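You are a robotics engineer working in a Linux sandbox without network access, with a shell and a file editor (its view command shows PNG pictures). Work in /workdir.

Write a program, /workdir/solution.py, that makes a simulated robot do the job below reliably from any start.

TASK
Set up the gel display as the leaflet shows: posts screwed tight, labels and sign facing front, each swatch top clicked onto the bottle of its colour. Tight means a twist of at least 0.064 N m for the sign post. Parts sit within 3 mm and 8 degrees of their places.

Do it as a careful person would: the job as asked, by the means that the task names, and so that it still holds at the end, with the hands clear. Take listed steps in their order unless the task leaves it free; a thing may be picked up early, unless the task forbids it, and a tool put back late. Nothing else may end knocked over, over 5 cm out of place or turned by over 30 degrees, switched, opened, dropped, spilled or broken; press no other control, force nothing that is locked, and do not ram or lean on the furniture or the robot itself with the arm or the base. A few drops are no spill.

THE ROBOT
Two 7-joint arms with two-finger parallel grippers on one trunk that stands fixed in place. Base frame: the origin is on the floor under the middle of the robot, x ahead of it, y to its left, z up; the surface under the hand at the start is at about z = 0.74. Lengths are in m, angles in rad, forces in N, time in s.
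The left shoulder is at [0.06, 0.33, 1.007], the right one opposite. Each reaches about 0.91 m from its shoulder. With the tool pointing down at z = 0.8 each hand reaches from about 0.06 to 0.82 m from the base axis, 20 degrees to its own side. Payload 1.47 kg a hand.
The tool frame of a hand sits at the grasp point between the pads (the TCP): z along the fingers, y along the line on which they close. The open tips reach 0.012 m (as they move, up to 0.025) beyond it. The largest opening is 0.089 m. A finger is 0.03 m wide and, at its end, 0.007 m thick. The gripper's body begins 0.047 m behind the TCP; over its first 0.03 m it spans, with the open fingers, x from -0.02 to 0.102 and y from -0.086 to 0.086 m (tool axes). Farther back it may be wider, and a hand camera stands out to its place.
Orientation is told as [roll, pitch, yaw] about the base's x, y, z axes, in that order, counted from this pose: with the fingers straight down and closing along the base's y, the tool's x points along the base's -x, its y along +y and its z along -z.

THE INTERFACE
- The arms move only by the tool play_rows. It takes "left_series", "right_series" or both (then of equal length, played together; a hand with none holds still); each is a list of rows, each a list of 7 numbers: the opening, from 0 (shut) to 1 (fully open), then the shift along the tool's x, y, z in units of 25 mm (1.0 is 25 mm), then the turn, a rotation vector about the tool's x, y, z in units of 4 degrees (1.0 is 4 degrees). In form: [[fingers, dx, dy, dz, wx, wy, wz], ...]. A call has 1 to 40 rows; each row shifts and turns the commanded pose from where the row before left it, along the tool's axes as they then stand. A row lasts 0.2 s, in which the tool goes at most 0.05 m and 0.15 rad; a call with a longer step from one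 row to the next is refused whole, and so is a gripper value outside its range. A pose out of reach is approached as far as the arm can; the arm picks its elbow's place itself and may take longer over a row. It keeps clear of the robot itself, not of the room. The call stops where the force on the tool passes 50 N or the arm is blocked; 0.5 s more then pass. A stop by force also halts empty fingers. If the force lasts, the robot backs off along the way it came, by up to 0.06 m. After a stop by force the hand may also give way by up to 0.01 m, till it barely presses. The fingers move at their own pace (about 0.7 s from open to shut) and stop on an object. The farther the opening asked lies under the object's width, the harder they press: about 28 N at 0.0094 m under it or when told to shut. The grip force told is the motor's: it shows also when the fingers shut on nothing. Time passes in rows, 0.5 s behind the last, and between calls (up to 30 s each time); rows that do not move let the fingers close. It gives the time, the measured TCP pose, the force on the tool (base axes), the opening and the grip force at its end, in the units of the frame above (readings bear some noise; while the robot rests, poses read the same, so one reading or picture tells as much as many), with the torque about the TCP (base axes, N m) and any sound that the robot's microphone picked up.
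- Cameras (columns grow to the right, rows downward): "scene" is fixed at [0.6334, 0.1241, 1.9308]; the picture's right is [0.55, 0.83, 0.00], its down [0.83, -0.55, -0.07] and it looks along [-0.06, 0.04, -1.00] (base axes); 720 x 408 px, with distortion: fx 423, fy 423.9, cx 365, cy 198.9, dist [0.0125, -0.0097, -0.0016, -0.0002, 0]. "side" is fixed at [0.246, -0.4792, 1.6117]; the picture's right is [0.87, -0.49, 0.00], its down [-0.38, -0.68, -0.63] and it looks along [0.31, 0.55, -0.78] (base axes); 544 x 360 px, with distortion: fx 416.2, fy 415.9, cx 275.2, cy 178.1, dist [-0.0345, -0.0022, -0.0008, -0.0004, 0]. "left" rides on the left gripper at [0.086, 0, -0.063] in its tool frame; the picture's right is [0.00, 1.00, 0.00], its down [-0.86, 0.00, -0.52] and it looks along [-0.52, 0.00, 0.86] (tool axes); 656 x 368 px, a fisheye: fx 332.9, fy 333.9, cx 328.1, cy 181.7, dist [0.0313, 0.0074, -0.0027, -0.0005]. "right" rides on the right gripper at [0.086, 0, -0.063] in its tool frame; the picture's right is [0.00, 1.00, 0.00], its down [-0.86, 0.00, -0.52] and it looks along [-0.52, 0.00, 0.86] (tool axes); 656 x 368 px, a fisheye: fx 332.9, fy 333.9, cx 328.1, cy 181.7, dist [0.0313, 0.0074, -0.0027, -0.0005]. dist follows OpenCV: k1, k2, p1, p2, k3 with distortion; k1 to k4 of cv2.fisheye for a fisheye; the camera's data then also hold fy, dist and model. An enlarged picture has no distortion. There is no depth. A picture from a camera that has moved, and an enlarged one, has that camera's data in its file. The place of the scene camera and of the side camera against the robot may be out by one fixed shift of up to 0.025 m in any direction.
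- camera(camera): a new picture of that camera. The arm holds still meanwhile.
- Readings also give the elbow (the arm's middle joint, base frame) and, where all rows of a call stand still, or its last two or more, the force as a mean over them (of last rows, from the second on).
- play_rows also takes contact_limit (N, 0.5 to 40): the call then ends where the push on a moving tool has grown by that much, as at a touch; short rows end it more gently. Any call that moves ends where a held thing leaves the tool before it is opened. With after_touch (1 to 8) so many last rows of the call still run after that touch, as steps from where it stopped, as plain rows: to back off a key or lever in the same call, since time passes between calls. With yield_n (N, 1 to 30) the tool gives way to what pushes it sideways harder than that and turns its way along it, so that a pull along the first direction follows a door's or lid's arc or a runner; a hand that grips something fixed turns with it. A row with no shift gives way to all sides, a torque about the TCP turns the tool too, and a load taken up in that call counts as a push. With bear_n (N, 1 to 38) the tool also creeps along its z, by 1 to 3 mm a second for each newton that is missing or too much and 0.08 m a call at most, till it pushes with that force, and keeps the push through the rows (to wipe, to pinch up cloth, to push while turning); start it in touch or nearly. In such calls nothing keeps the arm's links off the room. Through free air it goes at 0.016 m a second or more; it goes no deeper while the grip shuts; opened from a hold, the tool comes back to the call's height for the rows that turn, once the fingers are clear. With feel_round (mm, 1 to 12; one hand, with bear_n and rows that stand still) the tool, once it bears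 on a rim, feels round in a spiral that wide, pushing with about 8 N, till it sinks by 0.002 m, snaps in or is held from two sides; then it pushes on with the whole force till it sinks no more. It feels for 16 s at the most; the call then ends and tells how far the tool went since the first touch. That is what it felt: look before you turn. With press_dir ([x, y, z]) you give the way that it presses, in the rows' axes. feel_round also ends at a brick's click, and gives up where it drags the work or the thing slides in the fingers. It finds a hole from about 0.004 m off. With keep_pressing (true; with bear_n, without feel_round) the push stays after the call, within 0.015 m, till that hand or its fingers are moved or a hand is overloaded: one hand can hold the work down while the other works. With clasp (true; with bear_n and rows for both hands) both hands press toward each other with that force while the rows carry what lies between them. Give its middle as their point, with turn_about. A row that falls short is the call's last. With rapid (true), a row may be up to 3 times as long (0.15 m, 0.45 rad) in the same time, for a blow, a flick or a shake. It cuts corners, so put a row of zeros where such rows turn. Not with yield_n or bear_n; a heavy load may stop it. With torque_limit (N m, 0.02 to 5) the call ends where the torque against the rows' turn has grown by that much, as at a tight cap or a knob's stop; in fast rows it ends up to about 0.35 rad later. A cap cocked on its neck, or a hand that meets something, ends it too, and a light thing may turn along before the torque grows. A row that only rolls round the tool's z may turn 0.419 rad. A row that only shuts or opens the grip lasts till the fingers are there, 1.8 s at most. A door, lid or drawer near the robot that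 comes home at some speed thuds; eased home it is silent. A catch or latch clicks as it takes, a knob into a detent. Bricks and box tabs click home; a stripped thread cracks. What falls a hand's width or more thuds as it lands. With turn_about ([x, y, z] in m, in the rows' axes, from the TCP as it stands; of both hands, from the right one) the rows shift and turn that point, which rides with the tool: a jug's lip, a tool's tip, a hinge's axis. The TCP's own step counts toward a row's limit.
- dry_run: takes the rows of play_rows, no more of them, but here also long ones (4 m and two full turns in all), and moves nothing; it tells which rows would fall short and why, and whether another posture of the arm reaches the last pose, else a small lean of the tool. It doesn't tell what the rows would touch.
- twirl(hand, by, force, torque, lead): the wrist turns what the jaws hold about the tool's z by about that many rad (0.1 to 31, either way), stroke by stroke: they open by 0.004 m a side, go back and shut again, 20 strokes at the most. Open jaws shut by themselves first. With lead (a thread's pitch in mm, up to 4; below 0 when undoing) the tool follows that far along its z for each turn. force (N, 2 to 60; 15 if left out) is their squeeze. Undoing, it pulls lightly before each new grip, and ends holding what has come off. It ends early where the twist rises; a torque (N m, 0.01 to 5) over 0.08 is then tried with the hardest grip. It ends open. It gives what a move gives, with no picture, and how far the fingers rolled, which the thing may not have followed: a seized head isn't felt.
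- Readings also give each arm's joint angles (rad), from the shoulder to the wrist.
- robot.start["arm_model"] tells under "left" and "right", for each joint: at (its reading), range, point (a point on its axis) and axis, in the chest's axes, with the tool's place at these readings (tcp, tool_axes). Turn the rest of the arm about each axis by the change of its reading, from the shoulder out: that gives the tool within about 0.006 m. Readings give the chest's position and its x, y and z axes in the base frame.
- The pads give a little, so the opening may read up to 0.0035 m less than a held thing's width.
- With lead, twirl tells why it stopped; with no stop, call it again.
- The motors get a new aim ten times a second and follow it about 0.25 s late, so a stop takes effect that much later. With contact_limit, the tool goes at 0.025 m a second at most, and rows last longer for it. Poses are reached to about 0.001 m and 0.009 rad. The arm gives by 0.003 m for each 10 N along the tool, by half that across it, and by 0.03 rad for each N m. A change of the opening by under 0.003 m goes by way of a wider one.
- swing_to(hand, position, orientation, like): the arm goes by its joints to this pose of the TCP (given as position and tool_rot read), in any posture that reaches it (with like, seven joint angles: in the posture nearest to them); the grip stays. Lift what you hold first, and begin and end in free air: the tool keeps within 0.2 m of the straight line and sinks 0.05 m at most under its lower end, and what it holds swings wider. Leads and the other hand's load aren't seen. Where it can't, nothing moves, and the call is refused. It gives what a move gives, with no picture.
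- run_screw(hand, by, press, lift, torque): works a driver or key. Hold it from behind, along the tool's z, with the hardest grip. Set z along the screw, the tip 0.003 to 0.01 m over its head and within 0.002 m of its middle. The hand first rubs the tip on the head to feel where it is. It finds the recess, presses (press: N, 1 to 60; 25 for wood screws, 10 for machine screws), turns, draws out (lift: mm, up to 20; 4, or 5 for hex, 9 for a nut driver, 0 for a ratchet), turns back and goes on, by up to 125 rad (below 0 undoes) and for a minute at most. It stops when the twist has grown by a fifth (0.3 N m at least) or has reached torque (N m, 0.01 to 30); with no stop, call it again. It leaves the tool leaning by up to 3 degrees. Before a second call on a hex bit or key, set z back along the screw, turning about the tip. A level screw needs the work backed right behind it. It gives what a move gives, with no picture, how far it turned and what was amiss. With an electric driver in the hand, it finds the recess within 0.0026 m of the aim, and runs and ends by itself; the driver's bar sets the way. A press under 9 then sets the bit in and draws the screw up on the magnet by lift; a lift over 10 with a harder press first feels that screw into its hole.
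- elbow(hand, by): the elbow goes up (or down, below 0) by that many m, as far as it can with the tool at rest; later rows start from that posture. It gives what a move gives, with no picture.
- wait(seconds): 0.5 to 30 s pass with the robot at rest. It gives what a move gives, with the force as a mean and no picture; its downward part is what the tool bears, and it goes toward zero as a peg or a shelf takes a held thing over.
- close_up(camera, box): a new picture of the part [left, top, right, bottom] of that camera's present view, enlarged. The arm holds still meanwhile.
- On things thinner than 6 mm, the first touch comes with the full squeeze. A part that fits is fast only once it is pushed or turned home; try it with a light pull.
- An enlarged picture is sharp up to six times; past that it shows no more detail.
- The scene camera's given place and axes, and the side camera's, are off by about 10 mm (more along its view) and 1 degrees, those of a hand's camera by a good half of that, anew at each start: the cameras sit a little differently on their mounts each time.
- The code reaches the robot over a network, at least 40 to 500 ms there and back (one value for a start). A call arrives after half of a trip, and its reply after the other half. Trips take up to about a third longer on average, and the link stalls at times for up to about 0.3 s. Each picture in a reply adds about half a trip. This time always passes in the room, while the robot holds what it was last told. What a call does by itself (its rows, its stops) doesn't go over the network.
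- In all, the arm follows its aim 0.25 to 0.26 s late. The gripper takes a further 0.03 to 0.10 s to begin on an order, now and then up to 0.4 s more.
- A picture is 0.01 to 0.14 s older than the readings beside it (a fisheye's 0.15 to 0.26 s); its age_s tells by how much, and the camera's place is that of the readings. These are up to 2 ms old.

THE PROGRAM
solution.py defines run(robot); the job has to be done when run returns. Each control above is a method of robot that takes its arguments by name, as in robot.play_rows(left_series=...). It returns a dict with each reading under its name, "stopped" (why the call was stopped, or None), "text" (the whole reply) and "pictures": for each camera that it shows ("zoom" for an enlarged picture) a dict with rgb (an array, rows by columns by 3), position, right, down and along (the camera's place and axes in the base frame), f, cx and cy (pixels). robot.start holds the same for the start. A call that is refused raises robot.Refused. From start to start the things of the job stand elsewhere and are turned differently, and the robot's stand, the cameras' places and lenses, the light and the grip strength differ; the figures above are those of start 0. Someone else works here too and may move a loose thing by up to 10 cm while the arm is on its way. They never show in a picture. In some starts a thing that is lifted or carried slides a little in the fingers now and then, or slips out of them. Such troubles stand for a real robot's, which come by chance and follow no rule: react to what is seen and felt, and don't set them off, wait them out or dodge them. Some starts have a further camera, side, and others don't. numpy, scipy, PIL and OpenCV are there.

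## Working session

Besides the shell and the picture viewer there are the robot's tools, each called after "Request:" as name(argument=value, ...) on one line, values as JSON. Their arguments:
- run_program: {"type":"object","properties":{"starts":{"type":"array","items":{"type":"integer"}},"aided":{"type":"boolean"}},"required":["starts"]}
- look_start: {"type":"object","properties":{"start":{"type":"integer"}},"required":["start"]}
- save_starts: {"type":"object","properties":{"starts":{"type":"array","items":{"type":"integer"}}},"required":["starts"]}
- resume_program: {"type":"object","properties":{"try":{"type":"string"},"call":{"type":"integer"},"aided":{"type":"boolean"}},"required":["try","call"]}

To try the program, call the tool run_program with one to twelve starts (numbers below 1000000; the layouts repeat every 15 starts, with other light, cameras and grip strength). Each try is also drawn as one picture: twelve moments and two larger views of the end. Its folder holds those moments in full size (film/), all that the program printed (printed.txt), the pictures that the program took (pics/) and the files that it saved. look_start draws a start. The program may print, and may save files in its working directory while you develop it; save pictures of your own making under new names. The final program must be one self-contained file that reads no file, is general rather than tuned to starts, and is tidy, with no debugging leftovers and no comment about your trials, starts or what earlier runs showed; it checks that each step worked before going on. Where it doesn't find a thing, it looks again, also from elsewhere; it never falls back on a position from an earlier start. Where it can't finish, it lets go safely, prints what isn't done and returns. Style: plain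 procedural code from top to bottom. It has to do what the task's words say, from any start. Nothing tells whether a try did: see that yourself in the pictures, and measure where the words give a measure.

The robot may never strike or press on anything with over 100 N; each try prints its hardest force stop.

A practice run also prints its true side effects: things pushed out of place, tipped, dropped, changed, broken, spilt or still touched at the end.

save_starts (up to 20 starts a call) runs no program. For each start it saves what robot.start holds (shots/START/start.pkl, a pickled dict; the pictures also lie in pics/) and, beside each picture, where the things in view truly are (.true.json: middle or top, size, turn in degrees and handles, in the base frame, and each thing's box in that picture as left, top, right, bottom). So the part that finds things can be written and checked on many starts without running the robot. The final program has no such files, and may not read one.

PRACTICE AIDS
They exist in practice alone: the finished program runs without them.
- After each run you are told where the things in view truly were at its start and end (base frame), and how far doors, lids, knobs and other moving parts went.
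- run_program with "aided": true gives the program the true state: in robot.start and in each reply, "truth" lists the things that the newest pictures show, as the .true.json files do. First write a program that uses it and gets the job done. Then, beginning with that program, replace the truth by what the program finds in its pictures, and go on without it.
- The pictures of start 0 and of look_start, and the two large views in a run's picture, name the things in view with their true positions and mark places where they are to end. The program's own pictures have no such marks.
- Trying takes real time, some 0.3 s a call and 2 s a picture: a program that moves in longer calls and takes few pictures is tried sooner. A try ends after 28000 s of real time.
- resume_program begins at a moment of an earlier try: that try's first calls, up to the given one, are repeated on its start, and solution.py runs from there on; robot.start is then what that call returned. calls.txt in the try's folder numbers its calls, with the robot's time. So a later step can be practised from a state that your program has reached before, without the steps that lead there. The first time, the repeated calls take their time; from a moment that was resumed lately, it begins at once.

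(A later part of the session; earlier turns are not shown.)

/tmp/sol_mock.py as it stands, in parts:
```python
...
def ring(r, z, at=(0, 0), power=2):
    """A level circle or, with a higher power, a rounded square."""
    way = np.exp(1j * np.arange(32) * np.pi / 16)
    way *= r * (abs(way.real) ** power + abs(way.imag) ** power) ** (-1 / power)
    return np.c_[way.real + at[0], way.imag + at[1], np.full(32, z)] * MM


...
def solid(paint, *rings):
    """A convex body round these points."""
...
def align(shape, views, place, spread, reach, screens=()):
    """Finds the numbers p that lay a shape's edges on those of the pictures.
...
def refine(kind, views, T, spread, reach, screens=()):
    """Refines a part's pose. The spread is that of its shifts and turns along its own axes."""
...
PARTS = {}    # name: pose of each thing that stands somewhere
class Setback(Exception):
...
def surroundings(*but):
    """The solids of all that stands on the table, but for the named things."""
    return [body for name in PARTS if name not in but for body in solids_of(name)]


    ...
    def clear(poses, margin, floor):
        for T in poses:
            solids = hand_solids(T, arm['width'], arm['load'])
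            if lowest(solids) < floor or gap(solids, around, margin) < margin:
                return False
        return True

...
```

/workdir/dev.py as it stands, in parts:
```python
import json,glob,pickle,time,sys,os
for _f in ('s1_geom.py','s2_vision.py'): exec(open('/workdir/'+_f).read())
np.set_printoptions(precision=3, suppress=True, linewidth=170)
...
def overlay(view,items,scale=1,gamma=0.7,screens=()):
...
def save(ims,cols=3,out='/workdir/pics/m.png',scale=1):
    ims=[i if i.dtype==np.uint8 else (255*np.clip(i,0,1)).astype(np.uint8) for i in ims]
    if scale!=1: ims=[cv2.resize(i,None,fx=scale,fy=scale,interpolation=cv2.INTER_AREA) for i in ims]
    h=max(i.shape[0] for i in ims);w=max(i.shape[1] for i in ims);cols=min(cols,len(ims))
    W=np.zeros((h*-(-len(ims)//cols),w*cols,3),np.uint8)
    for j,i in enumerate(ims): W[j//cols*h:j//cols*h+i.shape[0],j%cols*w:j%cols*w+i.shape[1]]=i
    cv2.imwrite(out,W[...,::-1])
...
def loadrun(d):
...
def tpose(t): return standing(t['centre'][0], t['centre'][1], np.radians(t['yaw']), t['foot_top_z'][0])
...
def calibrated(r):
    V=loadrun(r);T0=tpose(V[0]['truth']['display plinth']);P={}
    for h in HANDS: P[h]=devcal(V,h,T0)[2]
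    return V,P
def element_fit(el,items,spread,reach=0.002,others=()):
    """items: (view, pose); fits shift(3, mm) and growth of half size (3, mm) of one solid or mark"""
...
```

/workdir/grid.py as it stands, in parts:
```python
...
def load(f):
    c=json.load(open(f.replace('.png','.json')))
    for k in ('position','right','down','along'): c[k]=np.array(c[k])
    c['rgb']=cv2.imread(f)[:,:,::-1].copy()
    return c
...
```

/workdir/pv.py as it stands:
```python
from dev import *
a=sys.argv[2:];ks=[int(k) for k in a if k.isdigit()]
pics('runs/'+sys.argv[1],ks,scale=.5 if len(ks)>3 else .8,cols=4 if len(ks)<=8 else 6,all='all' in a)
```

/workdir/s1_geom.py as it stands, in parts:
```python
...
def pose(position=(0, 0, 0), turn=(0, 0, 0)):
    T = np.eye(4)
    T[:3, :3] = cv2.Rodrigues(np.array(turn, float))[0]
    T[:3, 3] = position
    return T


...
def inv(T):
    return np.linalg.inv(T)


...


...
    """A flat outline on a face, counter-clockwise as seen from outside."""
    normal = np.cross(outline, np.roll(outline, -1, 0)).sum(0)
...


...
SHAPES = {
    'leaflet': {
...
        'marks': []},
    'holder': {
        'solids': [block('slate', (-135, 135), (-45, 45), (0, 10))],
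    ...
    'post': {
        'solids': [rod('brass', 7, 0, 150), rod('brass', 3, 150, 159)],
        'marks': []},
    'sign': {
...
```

```bash
cd /workdir; cut -c1-230 runs/017_start13/debug.txt | grep -v "^    \|Traceback" | tail -n +10 | head -70
```

```text
  31  103.6 calibrated right (491.3 23.0 740.0 y-171.7 l0.0) true (491 22 740 y-172 l0)
  31  103.6   align tie_scene pic15 share 1.00 p [ 0.  -0.1  0.1 -3.4 -0.9 -0.2]
  31  103.6 found missing [] (491.3 23.0 740.0 y-171.7 l0.0)
  31  103.6 INSTALL first post
  33  119.3   refine inspect post pic16 share 0.97 d [ 2.  -1.5  0. ] 0.0
  33  119.3   refine inspect post pic16 share 0.97 d [ 0. -0.  0.] 0.0
  33  119.3  inspected first post (740.0 -256.5 750.0 y0.0 l0.0) true (739 -256 750 y-91 l0)
  33  119.3  close_on right first post cost 10 roll -0.16
  36  127.0   refine close_on post pic17 share 0.88 d [-0.7  0.5  0. ] 0.0
  37  130.9   play_rows play<close_on<pick_up {'contact_limit': 5} z 0.8849 F [-0.5, 0.1, 0.0] w 0.0297
  38  132.6   width 0.0138 err [-0.7 -0.  -0.3]
  42  141.3   align measure_load pic18 share 0.91 p [-6.9 -0.   4.3  0.9 37.6 -0. ]
  42  141.3   load (607.8 -22.9 783.7 y8.1 l2.0) off 1.9 18.7 2.0 w 0.0138
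  42  141.3   refine seat plinth pic18 share 0.95 d [-0.1 -0.   0. ] 0.1
  44  145.5   play_rows play<lower<seat {'contact_limit': 3.0} z 0.9086 F [0.1, -0.1, 0.5] w 0.0138 stopped=stopped in row 10 (right hand): the force on the tool changed by as much as was asked; the
  45  153.1   play_rows play<press<seat {'bear_n': 8, 'feel_round': 3} z 0.8996 F [-0.4, 1.5, 0.2] w 0.0138 stopped=stopped in row 6 (right hand): it sank and bears again, or is held from two sides; the com the right tool went sin
  46  155.0   play_rows play<press<seat {'bear_n': 10} z 0.8996 F [-4.2, -2.3, 9.6] w 0.0138
  47  155.0   align measure_load pic19 share 0.92 p [ 1.9  0.1 -2.3  0.7 20.3 -0. ]
  47  155.0   load (608.0 -22.0 762.0 y8.3 l1.3) off 1.0 -3.0 1.3 w 0.0138
  49  159.6  close_on right first post cost 0 roll 0.11
  52  163.7   refine close_on post pic20 share 0.81 d [-0.2 -0.2  0. ] 0.0
  53  167.7   play_rows play<close_on<tighten {'contact_limit': 5} z 0.8971 F [-0.4, 1.3, -0.2] w 0.0297
  54  169.3   width 0.0136 err [-1.3 -0.4 -0.9]
  55  228.8   twirl tighten<install {'by': 25, 'force': 20, 'torque': 0.1, 'lead': 1.0} z 0.8943 F [0.4, -0.1, -0.5] w 0.0215 fingers rolled=18.675
  56  247.2   twirl tighten<install {'by': 25, 'force': 20, 'torque': 0.1, 'lead': 1.0} z 0.8943 F [0.6, 0.0, -0.4] w 0.0215 stopped=the twist at the wrist rose to the torque asked for fingers rolled=0.035
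  58  251.3  done first post (609.0 -21.8 762.0 y-171.8 l0.0) true (608 -22 762 y-77 l0)
  58  251.3 INSTALL second post
  60  256.8   refine inspect post pic21 share 0.96 d [0.9 0.3 0. ] 0.0
  60  256.8   refine inspect post pic21 share 0.96 d [ 0. -0.  0.] 0.0
  60  256.8  inspected second post (740.9 -165.7 750.0 y0.0 l0.0) true (740 -166 750 y-91 l0)
  60  256.8  close_on right second post cost 10 roll -0.30
  63  264.1   refine close_on post pic22 share 0.92 d [ 0.3 -0.3  0. ] 0.0
  64  268.0   play_rows play<close_on<pick_up {'contact_limit': 5} z 0.8849 F [0.2, 0.2, -0.5] w 0.0296
  65  269.5   width 0.014 err [-0.4 -0.1 -0.3]
  69  278.9   align measure_load pic23 share 0.94 p [-7.1 -0.1  3.7  0.9 28.3  0. ]
  69  278.9   load (389.0 -53.1 785.1 y8.4 l1.5) off 1.9 20.1 1.5 w 0.014
  69  278.9   refine seat plinth pic23 share 1.00 d [0.5 0.1 0. ] 0.1
  71  283.2   play_rows play<lower<seat {'contact_limit': 3.0} z 0.9085 F [-0.1, -0.2, 0.7] w 0.014 stopped=stopped in row 10 (right hand): the force on the tool changed by as much as was asked; the
  72  300.4   play_rows play<press<seat {'bear_n': 8, 'feel_round': 3} z 0.899 F [-0.7, -2.1, 1.1] w 0.0138 stopped=stopped in row 6 (right hand): it sank and bears again, or is held from two sides; the com the right tool went sin
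  73  302.2   play_rows play<press<seat {'bear_n': 10} z 0.899 F [-2.5, -4.0, 9.7] w 0.0138
  74  302.2   align measure_load pic24 share 0.99 p [-1.   0.1 -3.2  3.5 17.9  0. ]
  74  302.2   load (391.5 -56.1 762.6 y7.1 l1.1) off 2.7 -2.4 1.1 w 0.0138
  77  307.3   align measure_load pic25 share 0.95 p [  -0.9   -0.     4.1   -2.2 -115.5    0. ]
  77  307.3   load (381.8 -62.5 795.9 y7.9 l6.3) off 13.3 30.9 6.3 w 0.0138
  77  307.3   refine seat plinth pic25 share 0.35 d [-1.9 -1.   0. ] 2.1
  77  307.3 SETBACK the plinth has moved seat<install
  File "solution.py", line 1498, in run
  File "solution.py", line 1415, in run
  File "solution.py", line 1459, in _w
  File "solution.py", line 1382, in install
  File "solution.py", line 1336, in seat
<run_path>.Setback: the plinth has moved

  77  307.3 cpu 26
```

```bash
cd /workdir; python3 pv.py 017_start13 17 18 19 20 23 24 25 16
```

```text
(no output)
```

View /workdir/pics/m.png

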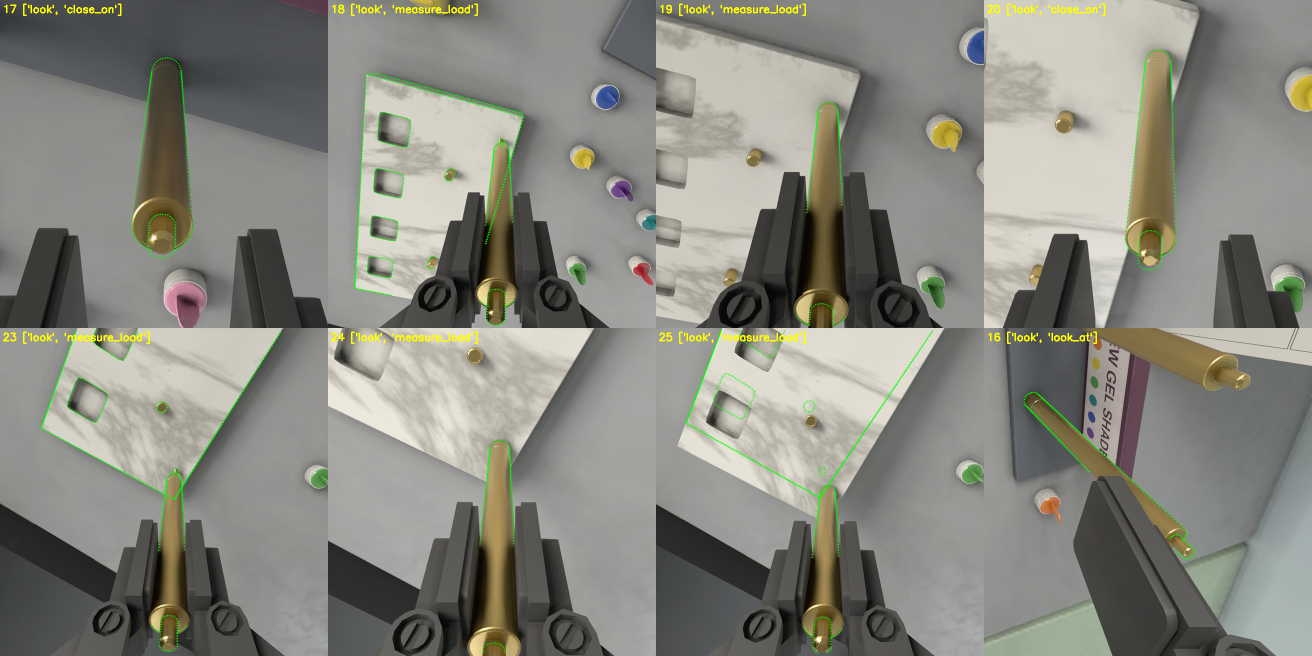

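```bash
cd /workdir; cat > t21.py <<'E'
from dev import *
def post(q):
    return {'solids':[solid('brass',ring(q[0]-.5,0),ring(q[0],.6),ring(q[0],q[1]-.6),ring(q[0]-.5,q[1])),solid('brass',ring(q[2],q[1]),ring(q[2],q[3]-1.5),ring(q[2]-1,q[3]))],'marks':[]}
G=[]
for r,groups in (('017_start13',[(16,17),(21,22)]),('017_start0',[(43,44),(48,49)])):
    V=loadrun('runs/'+r)
    for g in groups: G.append(([V[k-1] for k in g],V[g[1]-1]['fits'][-1][1]))
for k in (0,1,8,13):
    V,P=calibrated(f'runs/015_start{k}');W=[v for v in V if v['tag'] in('display sign','sign post0')]
    for n in ('sign post0','sign post1'): G.append((W,tpose(W[0]['truth'][n])))
for W,T in G:
    T,s=refine('post',W,T,(.002,.002,0,0,0,0),.002)
    it=[(v,T) for v in W];S=post([7,150,2.6,159])['solids']
    print(f'{s:.2f}','rod',*element_fit(S[0],it,[1,1,1,1,1,1],.002,S[1:]),'pin',*element_fit(dict(S[1],paint='x'),it,[1,1,1,1,1,1],.0015,S[:1]))
V=loadrun('runs/017_start13');save([V[k]['rgb'][y:y+200,x:x+200] for k,x,y in ((16,220,350),(17,230,456),(15,300,320))],3,scale=2.5)
E
python3 t21.py
```

```text
0.91 rod [ 0.11  0.06 76.06] [ 6.74  6.9  75.15] 0.99 pin [ -0.23  -0.13 154.1 ] [3.49 3.03 3.57] 0.92
0.94 rod [-0.05  0.04 75.3 ] [ 6.71  6.92 75.31] 1.0 pin [  0.05   0.03 155.02] [2.76 3.   4.08] 0.92
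0.81 rod [-0.03  0.03 75.39] [ 6.54  6.94 75.84] 0.93 pin [  0.03  -0.1  155.23] [3.09 2.82 3.68] 0.94
0.89 rod [ 0.08  0.09 75.42] [ 6.49  6.95 76.05] 0.97 pin [  0.21  -0.17 155.3 ] [2.97 2.9  3.87] 0.91
0.93 rod [-0.09 -0.11 75.31] [ 6.79  6.76 75.09] 0.99 pin [  0.08  -0.13 154.52] [2.83 2.83 4.63] 0.97
0.98 rod [-0.22 -0.13 75.13] [ 6.68  6.71 75.16] 1.0 pin [  0.1   -0.04 154.49] [2.85 2.76 4.53] 1.0
0.97 rod [-0.04 -0.11 75.44] [ 6.83  6.77 75.18] 1.0 pin [ -0.16  -0.04 154.26] [2.91 2.83 4.29] 0.95
0.96 rod [-0.08  0.02 75.62] [ 6.79  6.81 74.96] 1.0 pin [ -0.06  -0.06 154.49] [2.86 3.03 4.74] 1.0
0.96 rod [ 0.02 -0.02 75.18] [ 6.77  6.83 75.19] 0.99 pin [  0.03  -0.13 154.51] [2.86 3.01 4.49] 1.0
0.95 rod [-0.06  0.01 74.95] [ 6.83  6.77 75.24] 1.0 pin [  0.05   0.07 154.59] [2.87 2.84 4.39] 1.0
0.95 rod [-0.01 -0.03 74.8 ] [ 6.74  6.7  75.44] 1.0 pin [  0.05  -0.01 154.57] [2.85 3.05 4.48] 0.94
0.95 rod [-0.07  0.02 75.18] [ 6.82  6.81 75.35] 0.99 pin [  0.15   0.   154.29] [2.22 3.07 4.9 ] 1.0
```

View /workdir/pics/m.png

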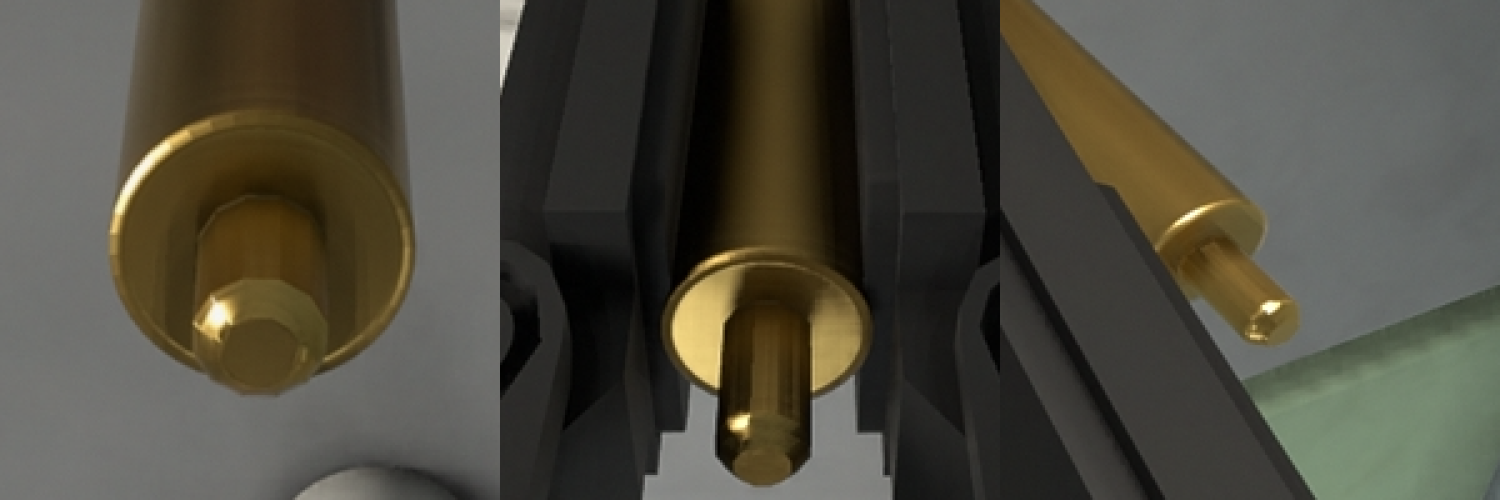

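```bash
cd /workdir; python3 - <<'E'
s=open('s1_geom.py').read()
s=s.replace("""        'solids': [rod('brass', 7, 0, 150), rod('brass', 3, 150, 159)],
        'marks': []},""","""        'solids': [solid('brass', ring(6.3, 0), ring(6.8, 0.6), ring(6.8, 149.6), ring(6.4, 150.2)),
                   solid('shine', ring(2.85, 150.2), ring(2.85, 157.4), ring(1.8, 158.9))],
        'marks': [mark('shine', ring(6.8, 150.1))]},""")
open('s1_geom.py','w').write(s)
E
cat > t22.py <<'E'
from dev import *
ims=[]
for r,ks in (('017_start13',(18,19,23,24)),('017_start0',(45,46,50,51))):
    V=loadrun('runs/'+r)
    for k in ks:
        v=V[k-1];load=v['arms']['right']['load'];H=load['way']['held'];pads=pose((0,0,.015));PARTS.clear();PARTS.update(v['parts'])
        def held(p): return pads @ pose(p[:3], (p[3], p[4], 0)) @ inv(pads) @ H
        out=[]
        for sp in ((.003,.0003,.003,.004,.06),(.0007,.0003,.003,.004,.015)):
            p,s=align(SHAPES['post'],[v],lambda p,_:inv(v['pose'])@v['tool']@held(p),sp,.005,surroundings())
            out+=[(p*1000).round(1),round(s,2),'foot',((held(p)-H)[:3,3]*1000).round(1),'|']
        print(r,k,*out);ims.append(overlay(v,[('post',v['tool']@held(p))]))
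save(ims,4,scale=.7)
E
python3 t22.py
```

```text
017_start13 18 [ 1.6  0.2 -1.   1.7 -5.9] 0.91 foot [ 0.9 -0.  -1.2] | [ 1.1  0.2 -0.7  1.8 -3.3] 0.91 foot [ 0.7 -0.  -0.8] |
017_start13 19 [ 1.9  0.2 -1.8  1.  21.2] 0.9 foot [ 4.5  0.1 -1.3] | [ 1.7  0.2 -1.6  1.  21.9] 0.91 foot [ 4.3  0.1 -1.2] |
017_start13 23 [  1.7   0.2  -1.9   2.5 -20.2] 0.91 foot [-0.7 -0.1 -2.4] | [  1.1   0.2  -1.5   2.5 -17.1] 0.91 foot [-0.9 -0.1 -1.9] |
017_start13 24 [-1.3  0.2 -2.5  5.3 11. ] 0.89 foot [-0.  -0.5 -2.3] | [-0.9  0.2 -2.8  5.5  8.7] 0.89 foot [ 0.1 -0.5 -2.6] |
017_start0 45 [-1.4  0.5  0.   2.6  3.3] 0.92 foot [-1.   0.2  0.1] | [-0.8  0.5 -0.3  2.6  0.8] 0.92 foot [-0.7  0.2 -0.3] |
017_start0 46 [-3.4  0.6 -0.5  3.7 43.1] 0.89 foot [1.7 0.2 0.4] | [-1.4  0.5 -1.9  2.6 31.7] 0.99 foot [ 2.4  0.2 -1.3] |
017_start0 50 [ -0.5   0.5  -1.9   4.8 -14.7] 0.91 foot [-2.2 -0.1 -2.3] | [ -0.3   0.5  -2.    4.9 -12.9] 0.91 foot [-1.8 -0.1 -2.3] |
017_start0 51 [ -3.1   0.5  -0.7  -1.9 -20.7] 0.75 foot [-5.5  0.7 -1.2] | [-1.8  0.4 -1.1 -1.2 -5.4] 0.77 foot [-2.4  0.6 -1.2] |
```

View /workdir/pics/m.png

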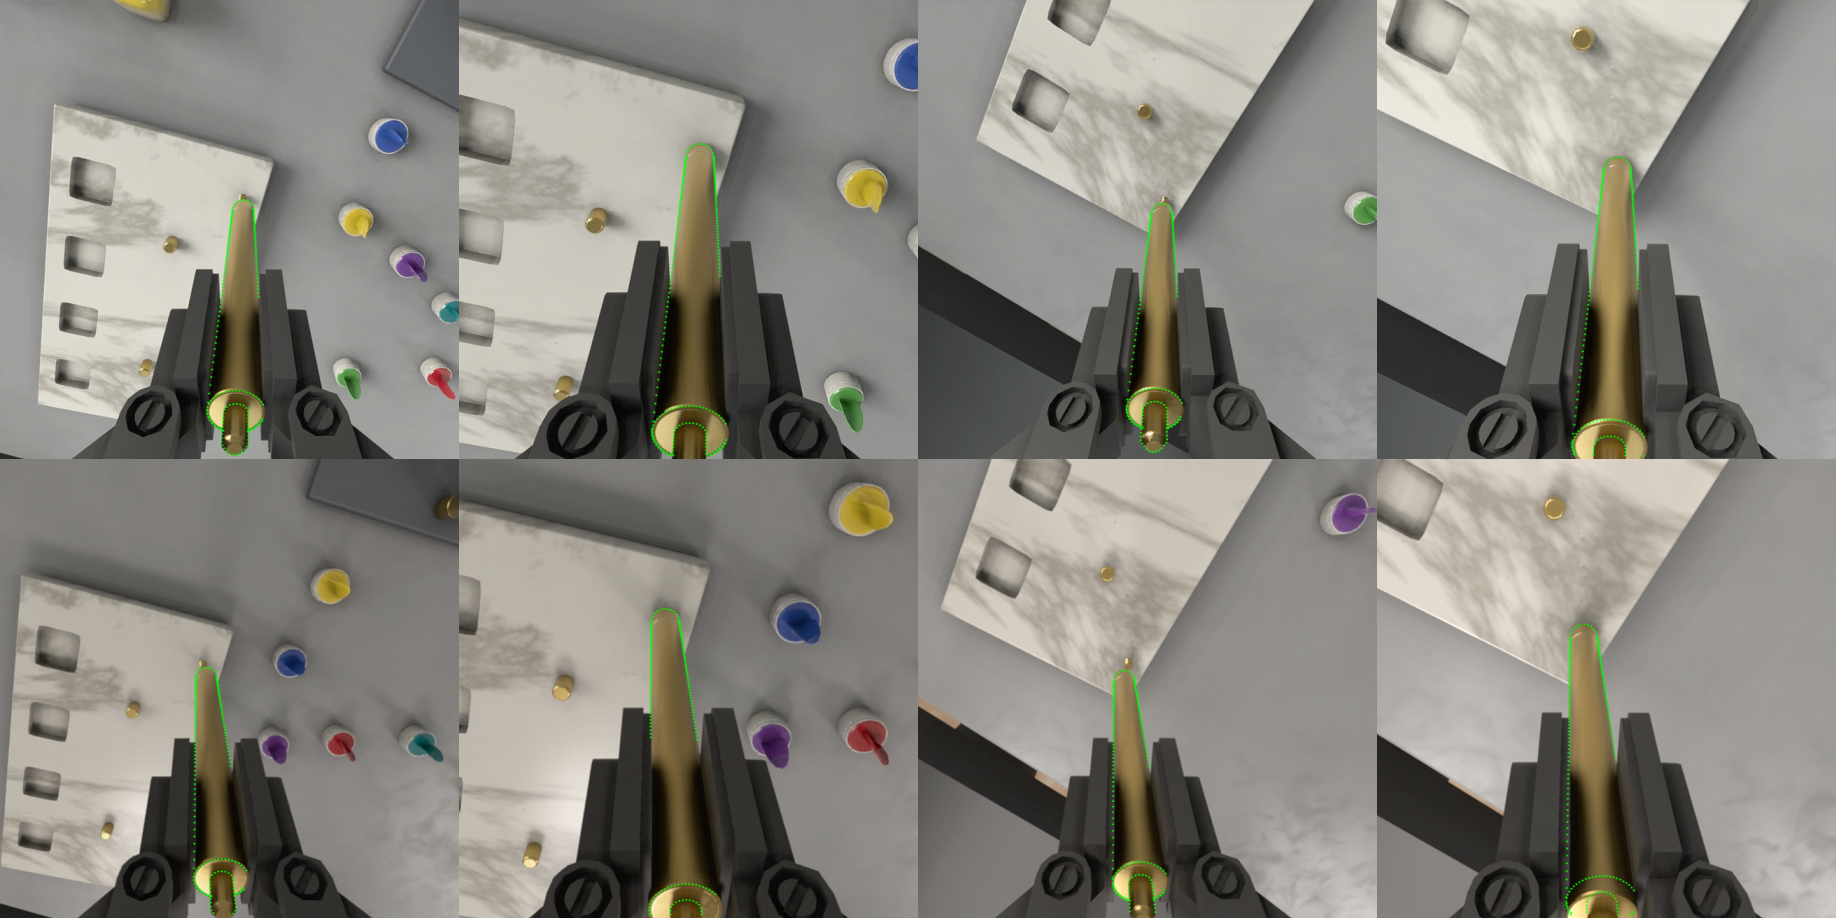

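```bash
cd /workdir; ls; wc -l s*.py dbg.py; cat s1_geom.py
```

```text
ba.py
base.py
build.sh
dbg.py
debug.txt
dev.py
e1.py
e10.py
e2.py
e3.py
e4.py
e5.py
e6.py
e7.py
e8.py
e9.py
grid.py
layouts.pkl
maps.py
meas.py
mock.py
mont.py
old
pics
pr.sh
pv.py
runs
s1_geom.py
s2_vision.py
s3_motion.py
s4_find.py
s5_job.py
shots
solution.py
start0
t1.py
t10.py
t11.py
t12.py
t13.py
t14.py
t15.py
t16.py
t17.py
t18.py
t19.py
t2.py
t20.py
t21.py
t22.py
t3.py
t4.py
t5.py
t6.py
t7.py
t8.py
t9.py
x1.py
   197 s1_geom.py
   221 s2_vision.py
   305 s3_motion.py
   228 s4_find.py
   467 s5_job.py
  1502 solution.py
    85 dbg.py
  3005 total
"""Sets up the gel display: posts, riser, back bottles and tops, front bottles and tops, sign.

Lengths are in m and angles in rad. A pose is a 4 x 4 matrix in the base frame. A part's own
frame has its origin in the middle of its foot, z up and its front toward -y.
"""
import functools
import itertools

import cv2
import numpy as np
from scipy.optimize import linear_sum_assignment
from scipy.spatial import ConvexHull
from scipy.spatial.transform import Rotation

MM = 0.001
UP = np.array([0.0, 0.0, 1.0])
TABLE_Z = 0.74

# ---------------------------------------------------------------- poses


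def pose(position=(0, 0, 0), turn=(0, 0, 0)):
    T = np.eye(4)
    T[:3, :3] = cv2.Rodrigues(np.array(turn, float))[0]
    T[:3, 3] = position
    return T


def standing(x, y, yaw=0.0, z=TABLE_Z):
    return pose((x, y, z), (0, 0, yaw))


def inv(T):
    return np.linalg.inv(T)


def apply(T, points):
    return np.asarray(points, float) @ T[:3, :3].T + T[:3, 3]


def shifted(T, by):
    return pose(by) @ T


def turn_of(T):
    return Rotation.from_matrix(T[:3, :3]).as_rotvec()


def yaw_of(T):
    return np.arctan2(T[1, 0], T[0, 0])


def lean_of(T):
    return np.arccos(np.clip(T[2, 2], -1, 1))


def apart(A, B):
    """The distance and the angle between two poses."""
    return norm(A[:3, 3] - B[:3, 3]), norm(turn_of(inv(A) @ B))


def norm(v):
    return np.linalg.norm(v, axis=-1)


def unit(v):
    return v / norm(v)[..., None]


def wrap(angle):
    return (angle + np.pi) % (2 * np.pi) - np.pi


# ---------------------------------------------------------------- shapes (given in mm)


def oblong(a, b, z):
    """A level rectangle with half sides a and b."""
    return np.array([[a, b, z], [-a, b, z], [-a, -b, z], [a, -b, z]]) * MM


def ring(r, z, at=(0, 0), power=2):
    """A level circle or, with a higher power, a rounded square."""
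    way = np.exp(1j * np.arange(32) * np.pi / 16)
    way *= r * (abs(way.real) ** power + abs(way.imag) ** power) ** (-1 / power)
    return np.c_[way.real + at[0], way.imag + at[1], np.full(32, z)] * MM


def panel(x0, x1, z0, z1, y):
    """An upright rectangle that faces the front."""
    return np.array([[x0, y, z0], [x1, y, z0], [x1, y, z1], [x0, y, z1]]) * MM


def nail():
    """A swatch nail: a shell bent round an upright axis, with its bulge toward the front."""
    levels = ((0.63, 13.4), (0.97, 17), (1.0, 25), (0.82, 30), (0.58, 33.5), (0.27, 36.4))
    return np.array([(r * np.sin(t), 6.7 - r * np.cos(t), z)
                     for half, z in levels for t in np.linspace(-half, half, 7) for r in (7.3, 8.5)]) * MM


def solid(paint, *rings):
    """A convex body round these points."""
    hull = ConvexHull(np.vstack(rings))
    corners = hull.points[hull.vertices]
    middle = (corners.max(0) + corners.min(0)) / 2
    return {'paint': paint, 'corners': corners, 'planes': np.unique(hull.equations.round(6), axis=0),
            'middle': middle, 'radius': norm(corners - middle).max()}


def rod(paint, r, z0, z1, at=(0, 0)):
    return solid(paint, ring(r, z0, at), ring(r, z1, at))


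def block(paint, x, y, z):
    return solid(paint, np.array(list(itertools.product(x, y, z))) * MM)


def placed(solids, T):
    """The solids, carried to a pose."""
    return [dict(body, corners=apply(T, body['corners']), planes=body['planes'] @ inv(T), middle=apply(T, body['middle']))
            for body in solids]


def gap(these, those, enough=0.03):
    """At least how far apart two sets of solids are; below zero where they overlap."""
    least = enough
    for a, b in itertools.product(these, those):
        apart = a['middle'] - b['middle']
        if apart @ apart < (a['radius'] + b['radius'] + max(least, 0)) ** 2:
            least = min(least, max((p['corners'] @ q['planes'][:, :3].T + q['planes'][:, 3]).min(0).max()
                                   for p, q in ((a, b), (b, a))))
    return least


def mark(paint, outline):
    """A flat outline on a face, counter-clockwise as seen from outside."""
    normal = np.cross(outline, np.roll(outline, -1, 0)).sum(0)
    return {'paint': paint, 'outline': outline, 'normal': unit(normal)}


SLOTS_X = (-93, -31, 31, 93)
FRONT_Y, BACK_Y = -46, 18
PEGS = ((-62, BACK_Y), (62, BACK_Y))
STUDS = ((-110.2, 61.2), (110.2, 61.2))

# 'own' stands for the colour of a bottle or top.
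SHAPES = {
    'leaflet': {
        'solids': [solid('cream', panel(-210, 210, 0, 1, 0), panel(-210, 210, 0, 262, 151.5))],
        'marks': []},
    'holder': {
        'solids': [block('slate', (-135, 135), (-45, 45), (0, 10))],
        'marks': []},
    'plinth': {
        'solids': [block('cream', (-140, 140), (-76, 76), (1, 21.8))]
        + [rod('brass', 4.6, 22, 33.5, at) for at in PEGS] + [rod('brass', 2.8, 22, 33, at) for at in STUDS],
        'marks': [mark('cream', oblong(140, 76, 21.8))]
        + [mark('shade', ring(15.6, 22, (x, FRONT_Y), 10)) for x in SLOTS_X]},
    'riser': {
        'solids': [block('rose', (-125, 125), (-24, 24), (1, 41.8))],
        'marks': [mark('rose', oblong(125, 23.9, 41.8))] + [mark('rose', ring(15.6, 42, (x, 0), 10)) for x in SLOTS_X]},
    'bottle': {
        'solids': [solid('own', *(ring(r, z, power=4.85) for r, z in
                                  ((13.8, 0), (15, 3), (15, 33.5), (14.2, 37.1), (12.5, 38.9)))),
                   solid('black', ring(8.87, 40.3), ring(8.87, 70.8), ring(7.8, 72))],
        'marks': [mark('white', panel(-10, 10, 13.3, 31.7, -15.4))]},
    'top': {
        'solids': [rod('collar', 12, 0.3, 12.8), solid('own', nail())],
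        'marks': [mark('own', ring(11.4, 13.4))]},
    'post': {
        'solids': [solid('brass', ring(6.3, 0), ring(6.8, 0.6), ring(6.8, 149.6), ring(6.4, 150.2)),
                   solid('shine', ring(2.85, 150.2), ring(2.85, 157.4), ring(1.8, 158.9))],
        'marks': [mark('shine', ring(6.8, 150.1))]},
    'sign': {
        'solids': [block('plum', (-127.9, 127.9), (-6.7, 6.7), (3, 54.6))],
        'marks': [mark('white', panel(-122.6, 122.6, 4.5, 50.4, -7.2))]},
}

# Ranges of hue (degrees), saturation and brightness, with the table's grey counted as 1.
PAINTS = {
    'red': ((-11, 8), (0.42, 1), (0.25, 9)),
    'orange': ((9, 31), (0.45, 1), (0.55, 9)),
    'yellow': ((42, 62), (0.42, 1), (0.7, 9)),
    'green': ((85, 140), (0.25, 1), (0.25, 9)),
    'teal': ((165, 200), (0.3, 1), (0.25, 9)),
    'blue': ((210, 245), (0.33, 1), (0.25, 9)),
    'purple': ((255, 295), (0.28, 1), (0.25, 9)),
    'pink': ((-38, -11), (0.2, 0.6), (0.75, 9)),
    'brass': ((27, 48), (0.27, 0.75), (0.3, 1.3)),
    'rose': ((-3, 27), (0.12, 0.38), (0.7, 9)),
    'plum': ((-55, -8), (0.18, 0.7), (0.2, 0.9)),
    'slate': ((-60, 300), (0, 0.3), (0.25, 0.67)),
    'black': ((-60, 300), (0, 0.5), (0, 0.5)),
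    'cream': ((10, 75), (0.025, 0.2), (1.2, 9)),
    'grey': ((-60, 300), (0, 0.15), (0.6, 9)),
    'white': ((-60, 300), (0, 0.25), (0.7, 9)),
}
```

```bash
cd /workdir; cat s2_vision.py
```

```text
# ---------------------------------------------------------------- measuring in pictures


def camera_pose(picture):
    U, _, V = np.linalg.svd(np.c_[picture['right'], picture['down'], picture['along']])
    T = pose(picture['position'])
    T[:3, :3] = U @ V
    return T


def pixels(view, points):
    """Where points, given in the camera's frame, lie in an enlarged picture."""
    return points[..., :2] / np.maximum(points[..., 2:], 0.005) * view['f'] + view['centre']


def project(view, points):
    return pixels(view, apply(inv(view['pose']), points))


def inside(view, uv, margin=2):
    size = np.array(view['rgb'].shape[1::-1])
    return ((uv > margin) & (uv < size - 1 - margin)).all(-1)


def sample(image, uv):
    flat = uv.reshape(-1, 2).astype(np.float32)
    grid = np.resize(flat, (-(-len(flat) // 512), 512, 2))
    values = cv2.remap(image, grid, None, cv2.INTER_LINEAR, borderMode=cv2.BORDER_REPLICATE)
    return values.reshape(-1, *image.shape[2:])[:len(flat)].reshape(*uv.shape[:-1], *image.shape[2:])


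def hidden(eye, points, solids, grow=0.0):
    """Which points lie behind or in one of the solids."""
    out = np.zeros(len(points), bool)
    rays = points - eye
    ways = unit(rays)
    for body in solids:
        middle = body['middle'] - eye
        near = middle @ middle - (ways @ middle) ** 2 < (body['radius'] + max(grow, 0)) ** 2
        if near.any():
            height = body['planes'][:, :3] @ eye + body['planes'][:, 3] - grow
            rate = rays[near] @ body['planes'][:, :3].T + 1e-12
            enter = np.where(rate < 0, -height / rate, 0).max(1)
            leave = np.where(rate > 0, -height / rate, 1).min(1)
            out[near] |= np.maximum(enter, 0) < np.minimum(leave, 1)
    return out


def edges(shape, view, T, screens):
    """Points along the visible edges of a shape whose pose in the camera's frame is T.

    Gives the points in the shape's frame, the outward normals in the picture and the paints.
    """
    loops = []
    for body in shape['solids']:
        corners = body['corners']
        if apply(T, corners)[:, 2].min() > 0.005:
            order = cv2.convexHull(pixels(view, apply(T, corners)).astype(np.float32), returnPoints=False)
            loops.append((corners[order[:, 0]], body['paint']))
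    for flat in shape['marks']:
        seen = apply(T, flat['outline'])
        if unit(seen.mean(0)) @ T[:3, :3] @ flat['normal'] < -0.15 and seen[:, 2].min() > 0.005:
            loops.append((flat['outline'], 'white' if flat['paint'] == 'cream' else flat['paint']))
    points, normals, paints = [np.zeros((0, 3))], [np.zeros((0, 2))], []
    for loop, paint in loops:
        loop = np.vstack([loop, loop[:1]])
        uv = pixels(view, apply(T, loop))
        side = np.diff(uv, axis=0)
        way = np.r_[0, np.cumsum(norm(side))]
        at = np.linspace(0, way[-1], int(np.clip(way[-1] / 5, 8, 400)), endpoint=False) + 0.5
        sense = np.sign((uv[:-1, 0] * side[:, 1] - uv[:-1, 1] * side[:, 0]).sum())
        along = side[np.searchsorted(way, at).clip(1, len(side)) - 1]
        points.append(np.stack([np.interp(at, way, c) for c in loop.T], 1))
        normals.append(unit(along[:, ::-1] + 1e-9) * [sense, -sense])
        paints += [paint] * len(at)
    points, normals, paints = np.vstack(points), np.vstack(normals), np.array(paints)
    seen = apply(T, points)
    keep = inside(view, pixels(view, seen), 4)
    keep &= ~hidden(inv(T)[:3, 3], points, shape['solids'], -0.3 * MM)
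    keep &= ~hidden(view['pose'][:3, 3], apply(view['pose'], seen), screens, 0.3 * MM)
    return points[keep], normals[keep], paints[keep]


def edge_strengths(view, uv, normals, paints, step):
    """For each edge point, how strong an edge lies at each of 33 steps along its normal."""
    image = cv2.GaussianBlur(view['rgb'], (0, 0), max(0.7, 0.6 * step))
    across = np.arange(-17, 18)[None, :, None] * step * normals[:, None]
    along = normals[:, None, ::-1] * [1, -1]
    colour = np.mean([sample(image, uv[:, None] + across + k * along) for k in (-1.7, 0, 1.7)], 0)
    drop = colour[:, :-2] - colour[:, 2:]
    chroma = colour.max(2) - colour.min(2)
    light = colour.min(2)
    strength = np.select([(paints == paint)[:, None] for paint in ('brass', 'white', 'black')],
                         [chroma[:, :-2] - chroma[:, 2:], light[:, :-2] - light[:, 2:], -drop.min(2)], norm(drop) / 1.7)
    return np.maximum(strength, 0) / (colour[:, 1:-1].max(2) + 0.08) / min(step, 1.5)


def align(shape, views, place, spread, reach, screens=()):
    """Finds the numbers p that lay a shape's edges on those of the pictures.

    place(p, view) is the shape's pose in that view's camera frame, spread is how far each
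    number may lie from zero, and reach is how far the edges are looked for at first.
    Gives p and the share of the visible edges that were found.
    """
    spread = np.array(spread, float)
    p, steps, share = np.zeros(len(spread)), np.arange(-16, 17), 0.0
    for width in list(np.geomspace(reach, 0.8 * MM, 2 + int(np.log2(reach / MM)))) + [0.8 * MM]:
        slopes, strengths = [], []
        for view in views:
            T = place(p, view)
            points, normals, paints = edges(shape, view, T, list(screens) + view['screens'])
            if len(points) < 12:
                continue
            uv = pixels(view, apply(T, points))
            step = max(0.4, width * view['f'] / np.median(apply(T, points)[:, 2]) / 12)
            moves = [pixels(view, apply(place(p + d, view), points)) - uv for d in np.eye(len(p)) * 1e-5]
            slopes.append(np.stack([(move * normals).sum(1) for move in moves], 1) / 1e-5 / step)
            strengths.append(edge_strengths(view, uv, normals, paints, step))
        if not slopes:
            return p, 0.0
        slope, strength = np.vstack(slopes), np.vstack(strengths) ** 2
        change = np.zeros(len(p))
        for blur in np.geomspace(8, 2.5, 10):
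            weight = strength * np.exp(-0.5 * ((steps - (slope @ change)[:, None]) / blur) ** 2)
            total = weight.sum(1) + 1e-12
            trust = total / (total + 0.02) / blur ** 2
            stiffness = slope.T @ (slope * trust[:, None]) + np.diag(spread ** -2)
            change = np.linalg.solve(stiffness, slope.T @ (trust * (weight @ steps) / total) - p / spread ** 2)
        p = p + change
        close = np.abs(steps - (slope @ change)[:, None]) < 5
        share = np.mean((strength * close).max(1) > np.maximum(0.04 ** 2, 0.3 * strength.max(1)))
    return p, share


def refine(kind, views, T, spread, reach, screens=()):
    """Refines a part's pose. The spread is that of its shifts and turns along its own axes."""
    free = np.flatnonzero(spread)
    middle = pose(SHAPES[kind]['solids'][0]['middle'])

    def moved(p):
        return T @ middle @ pose(*np.bincount(free, p, 6).reshape(2, 3)) @ inv(middle)

    p, share = align(SHAPES[kind], views, lambda p, view: inv(view['pose']) @ moved(p),
                     np.array(spread)[free], reach, screens)
    return moved(p), share


def chart(views, centre, half, cell):
    """What one camera's pictures show, redrawn as if it looked straight down; a pixel is a cell at the centre's height."""
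    eye = views[0]['pose'][:3, 3]
    count = int(half / cell)
    steps = np.arange(-count, count + 1) * cell
    points = centre + np.stack([*np.meshgrid(steps, -steps), np.zeros((len(steps), len(steps)))], -1)
    rgb, known = np.zeros(points.shape, np.float32), np.zeros(points.shape[:2], bool)
    for view in views:
        uv = project(view, points)
        seen = inside(view, uv)
        blur = 0.35 * cell * view['f'] / norm(centre - eye)
        rgb[seen] = sample(cv2.GaussianBlur(view['rgb'], (0, 0), blur), uv)[seen]
        known |= seen
    return dict(views[0], rgb=rgb, f=(eye - centre)[2] / cell, pose=pose(eye, (np.pi, 0, 0)),
                centre=count + (eye - centre)[:2] * (1, -1) / cell), known & rgb.any(2)


def fill(image, view, points, value):
    """Paints the outline of some points into an image that belongs to a view."""
    if apply(inv(view['pose']), points)[:, 2].min() > 0.005:
        outline = cv2.convexHull(np.round(16 * project(view, points)).clip(-1e6, 1e6).astype(np.int32))
        cv2.fillConvexPoly(image, outline, value, shift=4)


def painted(rgb, paint):
    """Which pixels have this paint, in a picture balanced on the table's grey."""
    hsv = cv2.cvtColor(rgb.astype(np.float32), cv2.COLOR_RGB2HSV)
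    hsv[..., 0] = (hsv[..., 0] + 60) % 360 - 60
    low, high = np.array(PAINTS[paint]).T
    return ((hsv >= low) & (hsv <= high)).all(-1)


def match(views, kind, colour, poses, reach, screens=()):
    """Out of these poses, each shifted by up to reach, the one that best covers the part's paints.

    Gives that pose, the area that it explains less that which it doesn't, and the share of this in the whole.
    """
    shape = SHAPES[kind]
    body = shape['solids'][0]
    cell = 3 * MM if body['radius'] > 0.1 else MM
    centre = apply(poses[0], body['middle'])
    flat, known = chart(views, centre, reach + 2.5 * body['radius'] + 0.04, cell)
    covered = np.zeros(known.shape, np.uint8)
    for screen in list(screens) + flat['screens']:
        fill(covered, flat, screen['corners'], 1)
    known &= cv2.dilate(covered, np.ones((3, 3))) == 0
    paints = list(dict.fromkeys(piece['paint'] for piece in shape['solids'] + shape['marks']))
    masks = [np.zeros(known.shape, np.float32) if paint not in (*PAINTS, 'own') else
             np.float32(known * (2.0 * painted(flat['rgb'] / flat['grey'], colour if paint == 'own' else paint) - 1))
             for paint in paints]
    foreign = masks[paints.index('own') if 'own' in paints else 0] > 0
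    span, best = int(reach / cell), (None, -np.inf, -1.0)
    for T in poses:
        drawn = np.zeros(known.shape, np.uint8)
        for piece in shape['solids']:
            fill(drawn, flat, apply(T, piece['corners']), 1 + paints.index(piece['paint']))
        for piece in shape['marks']:
            if (flat['pose'][:3, 3] - apply(T, piece['outline'][0])) @ T[:3, :3] @ piece['normal'] > 0:
                fill(drawn, flat, apply(T, piece['outline']), 1 + paints.index(piece['paint']))
        inner = drawn[span:-span, span:-span]
        border = cv2.dilate(np.uint8(inner > 0), np.ones((7, 7)))
        x, y, w, h = cv2.boundingRect(border)
        if not w:
            continue
        inner, border = inner[y:y + h, x:x + w], border[y:y + h, x:x + w] & (inner[y:y + h, x:x + w] == 0)
        window = np.s_[y:y + h + 2 * span, x:x + w + 2 * span]
        score = -cv2.matchTemplate(np.float32(foreign[window]), np.float32(border), cv2.TM_CCORR)
        for k, mask in enumerate(masks):
            score += cv2.matchTemplate(mask[window], np.float32(inner == k + 1), cv2.TM_CCORR)
        _, area, _, (u, v) = cv2.minMaxLoc(score)
        if area * cell ** 2 > best[1]:
            best = shifted(T, np.array([u - span, span - v, 0]) * cell), area * cell ** 2, area / np.count_nonzero(inner)
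    return best
```

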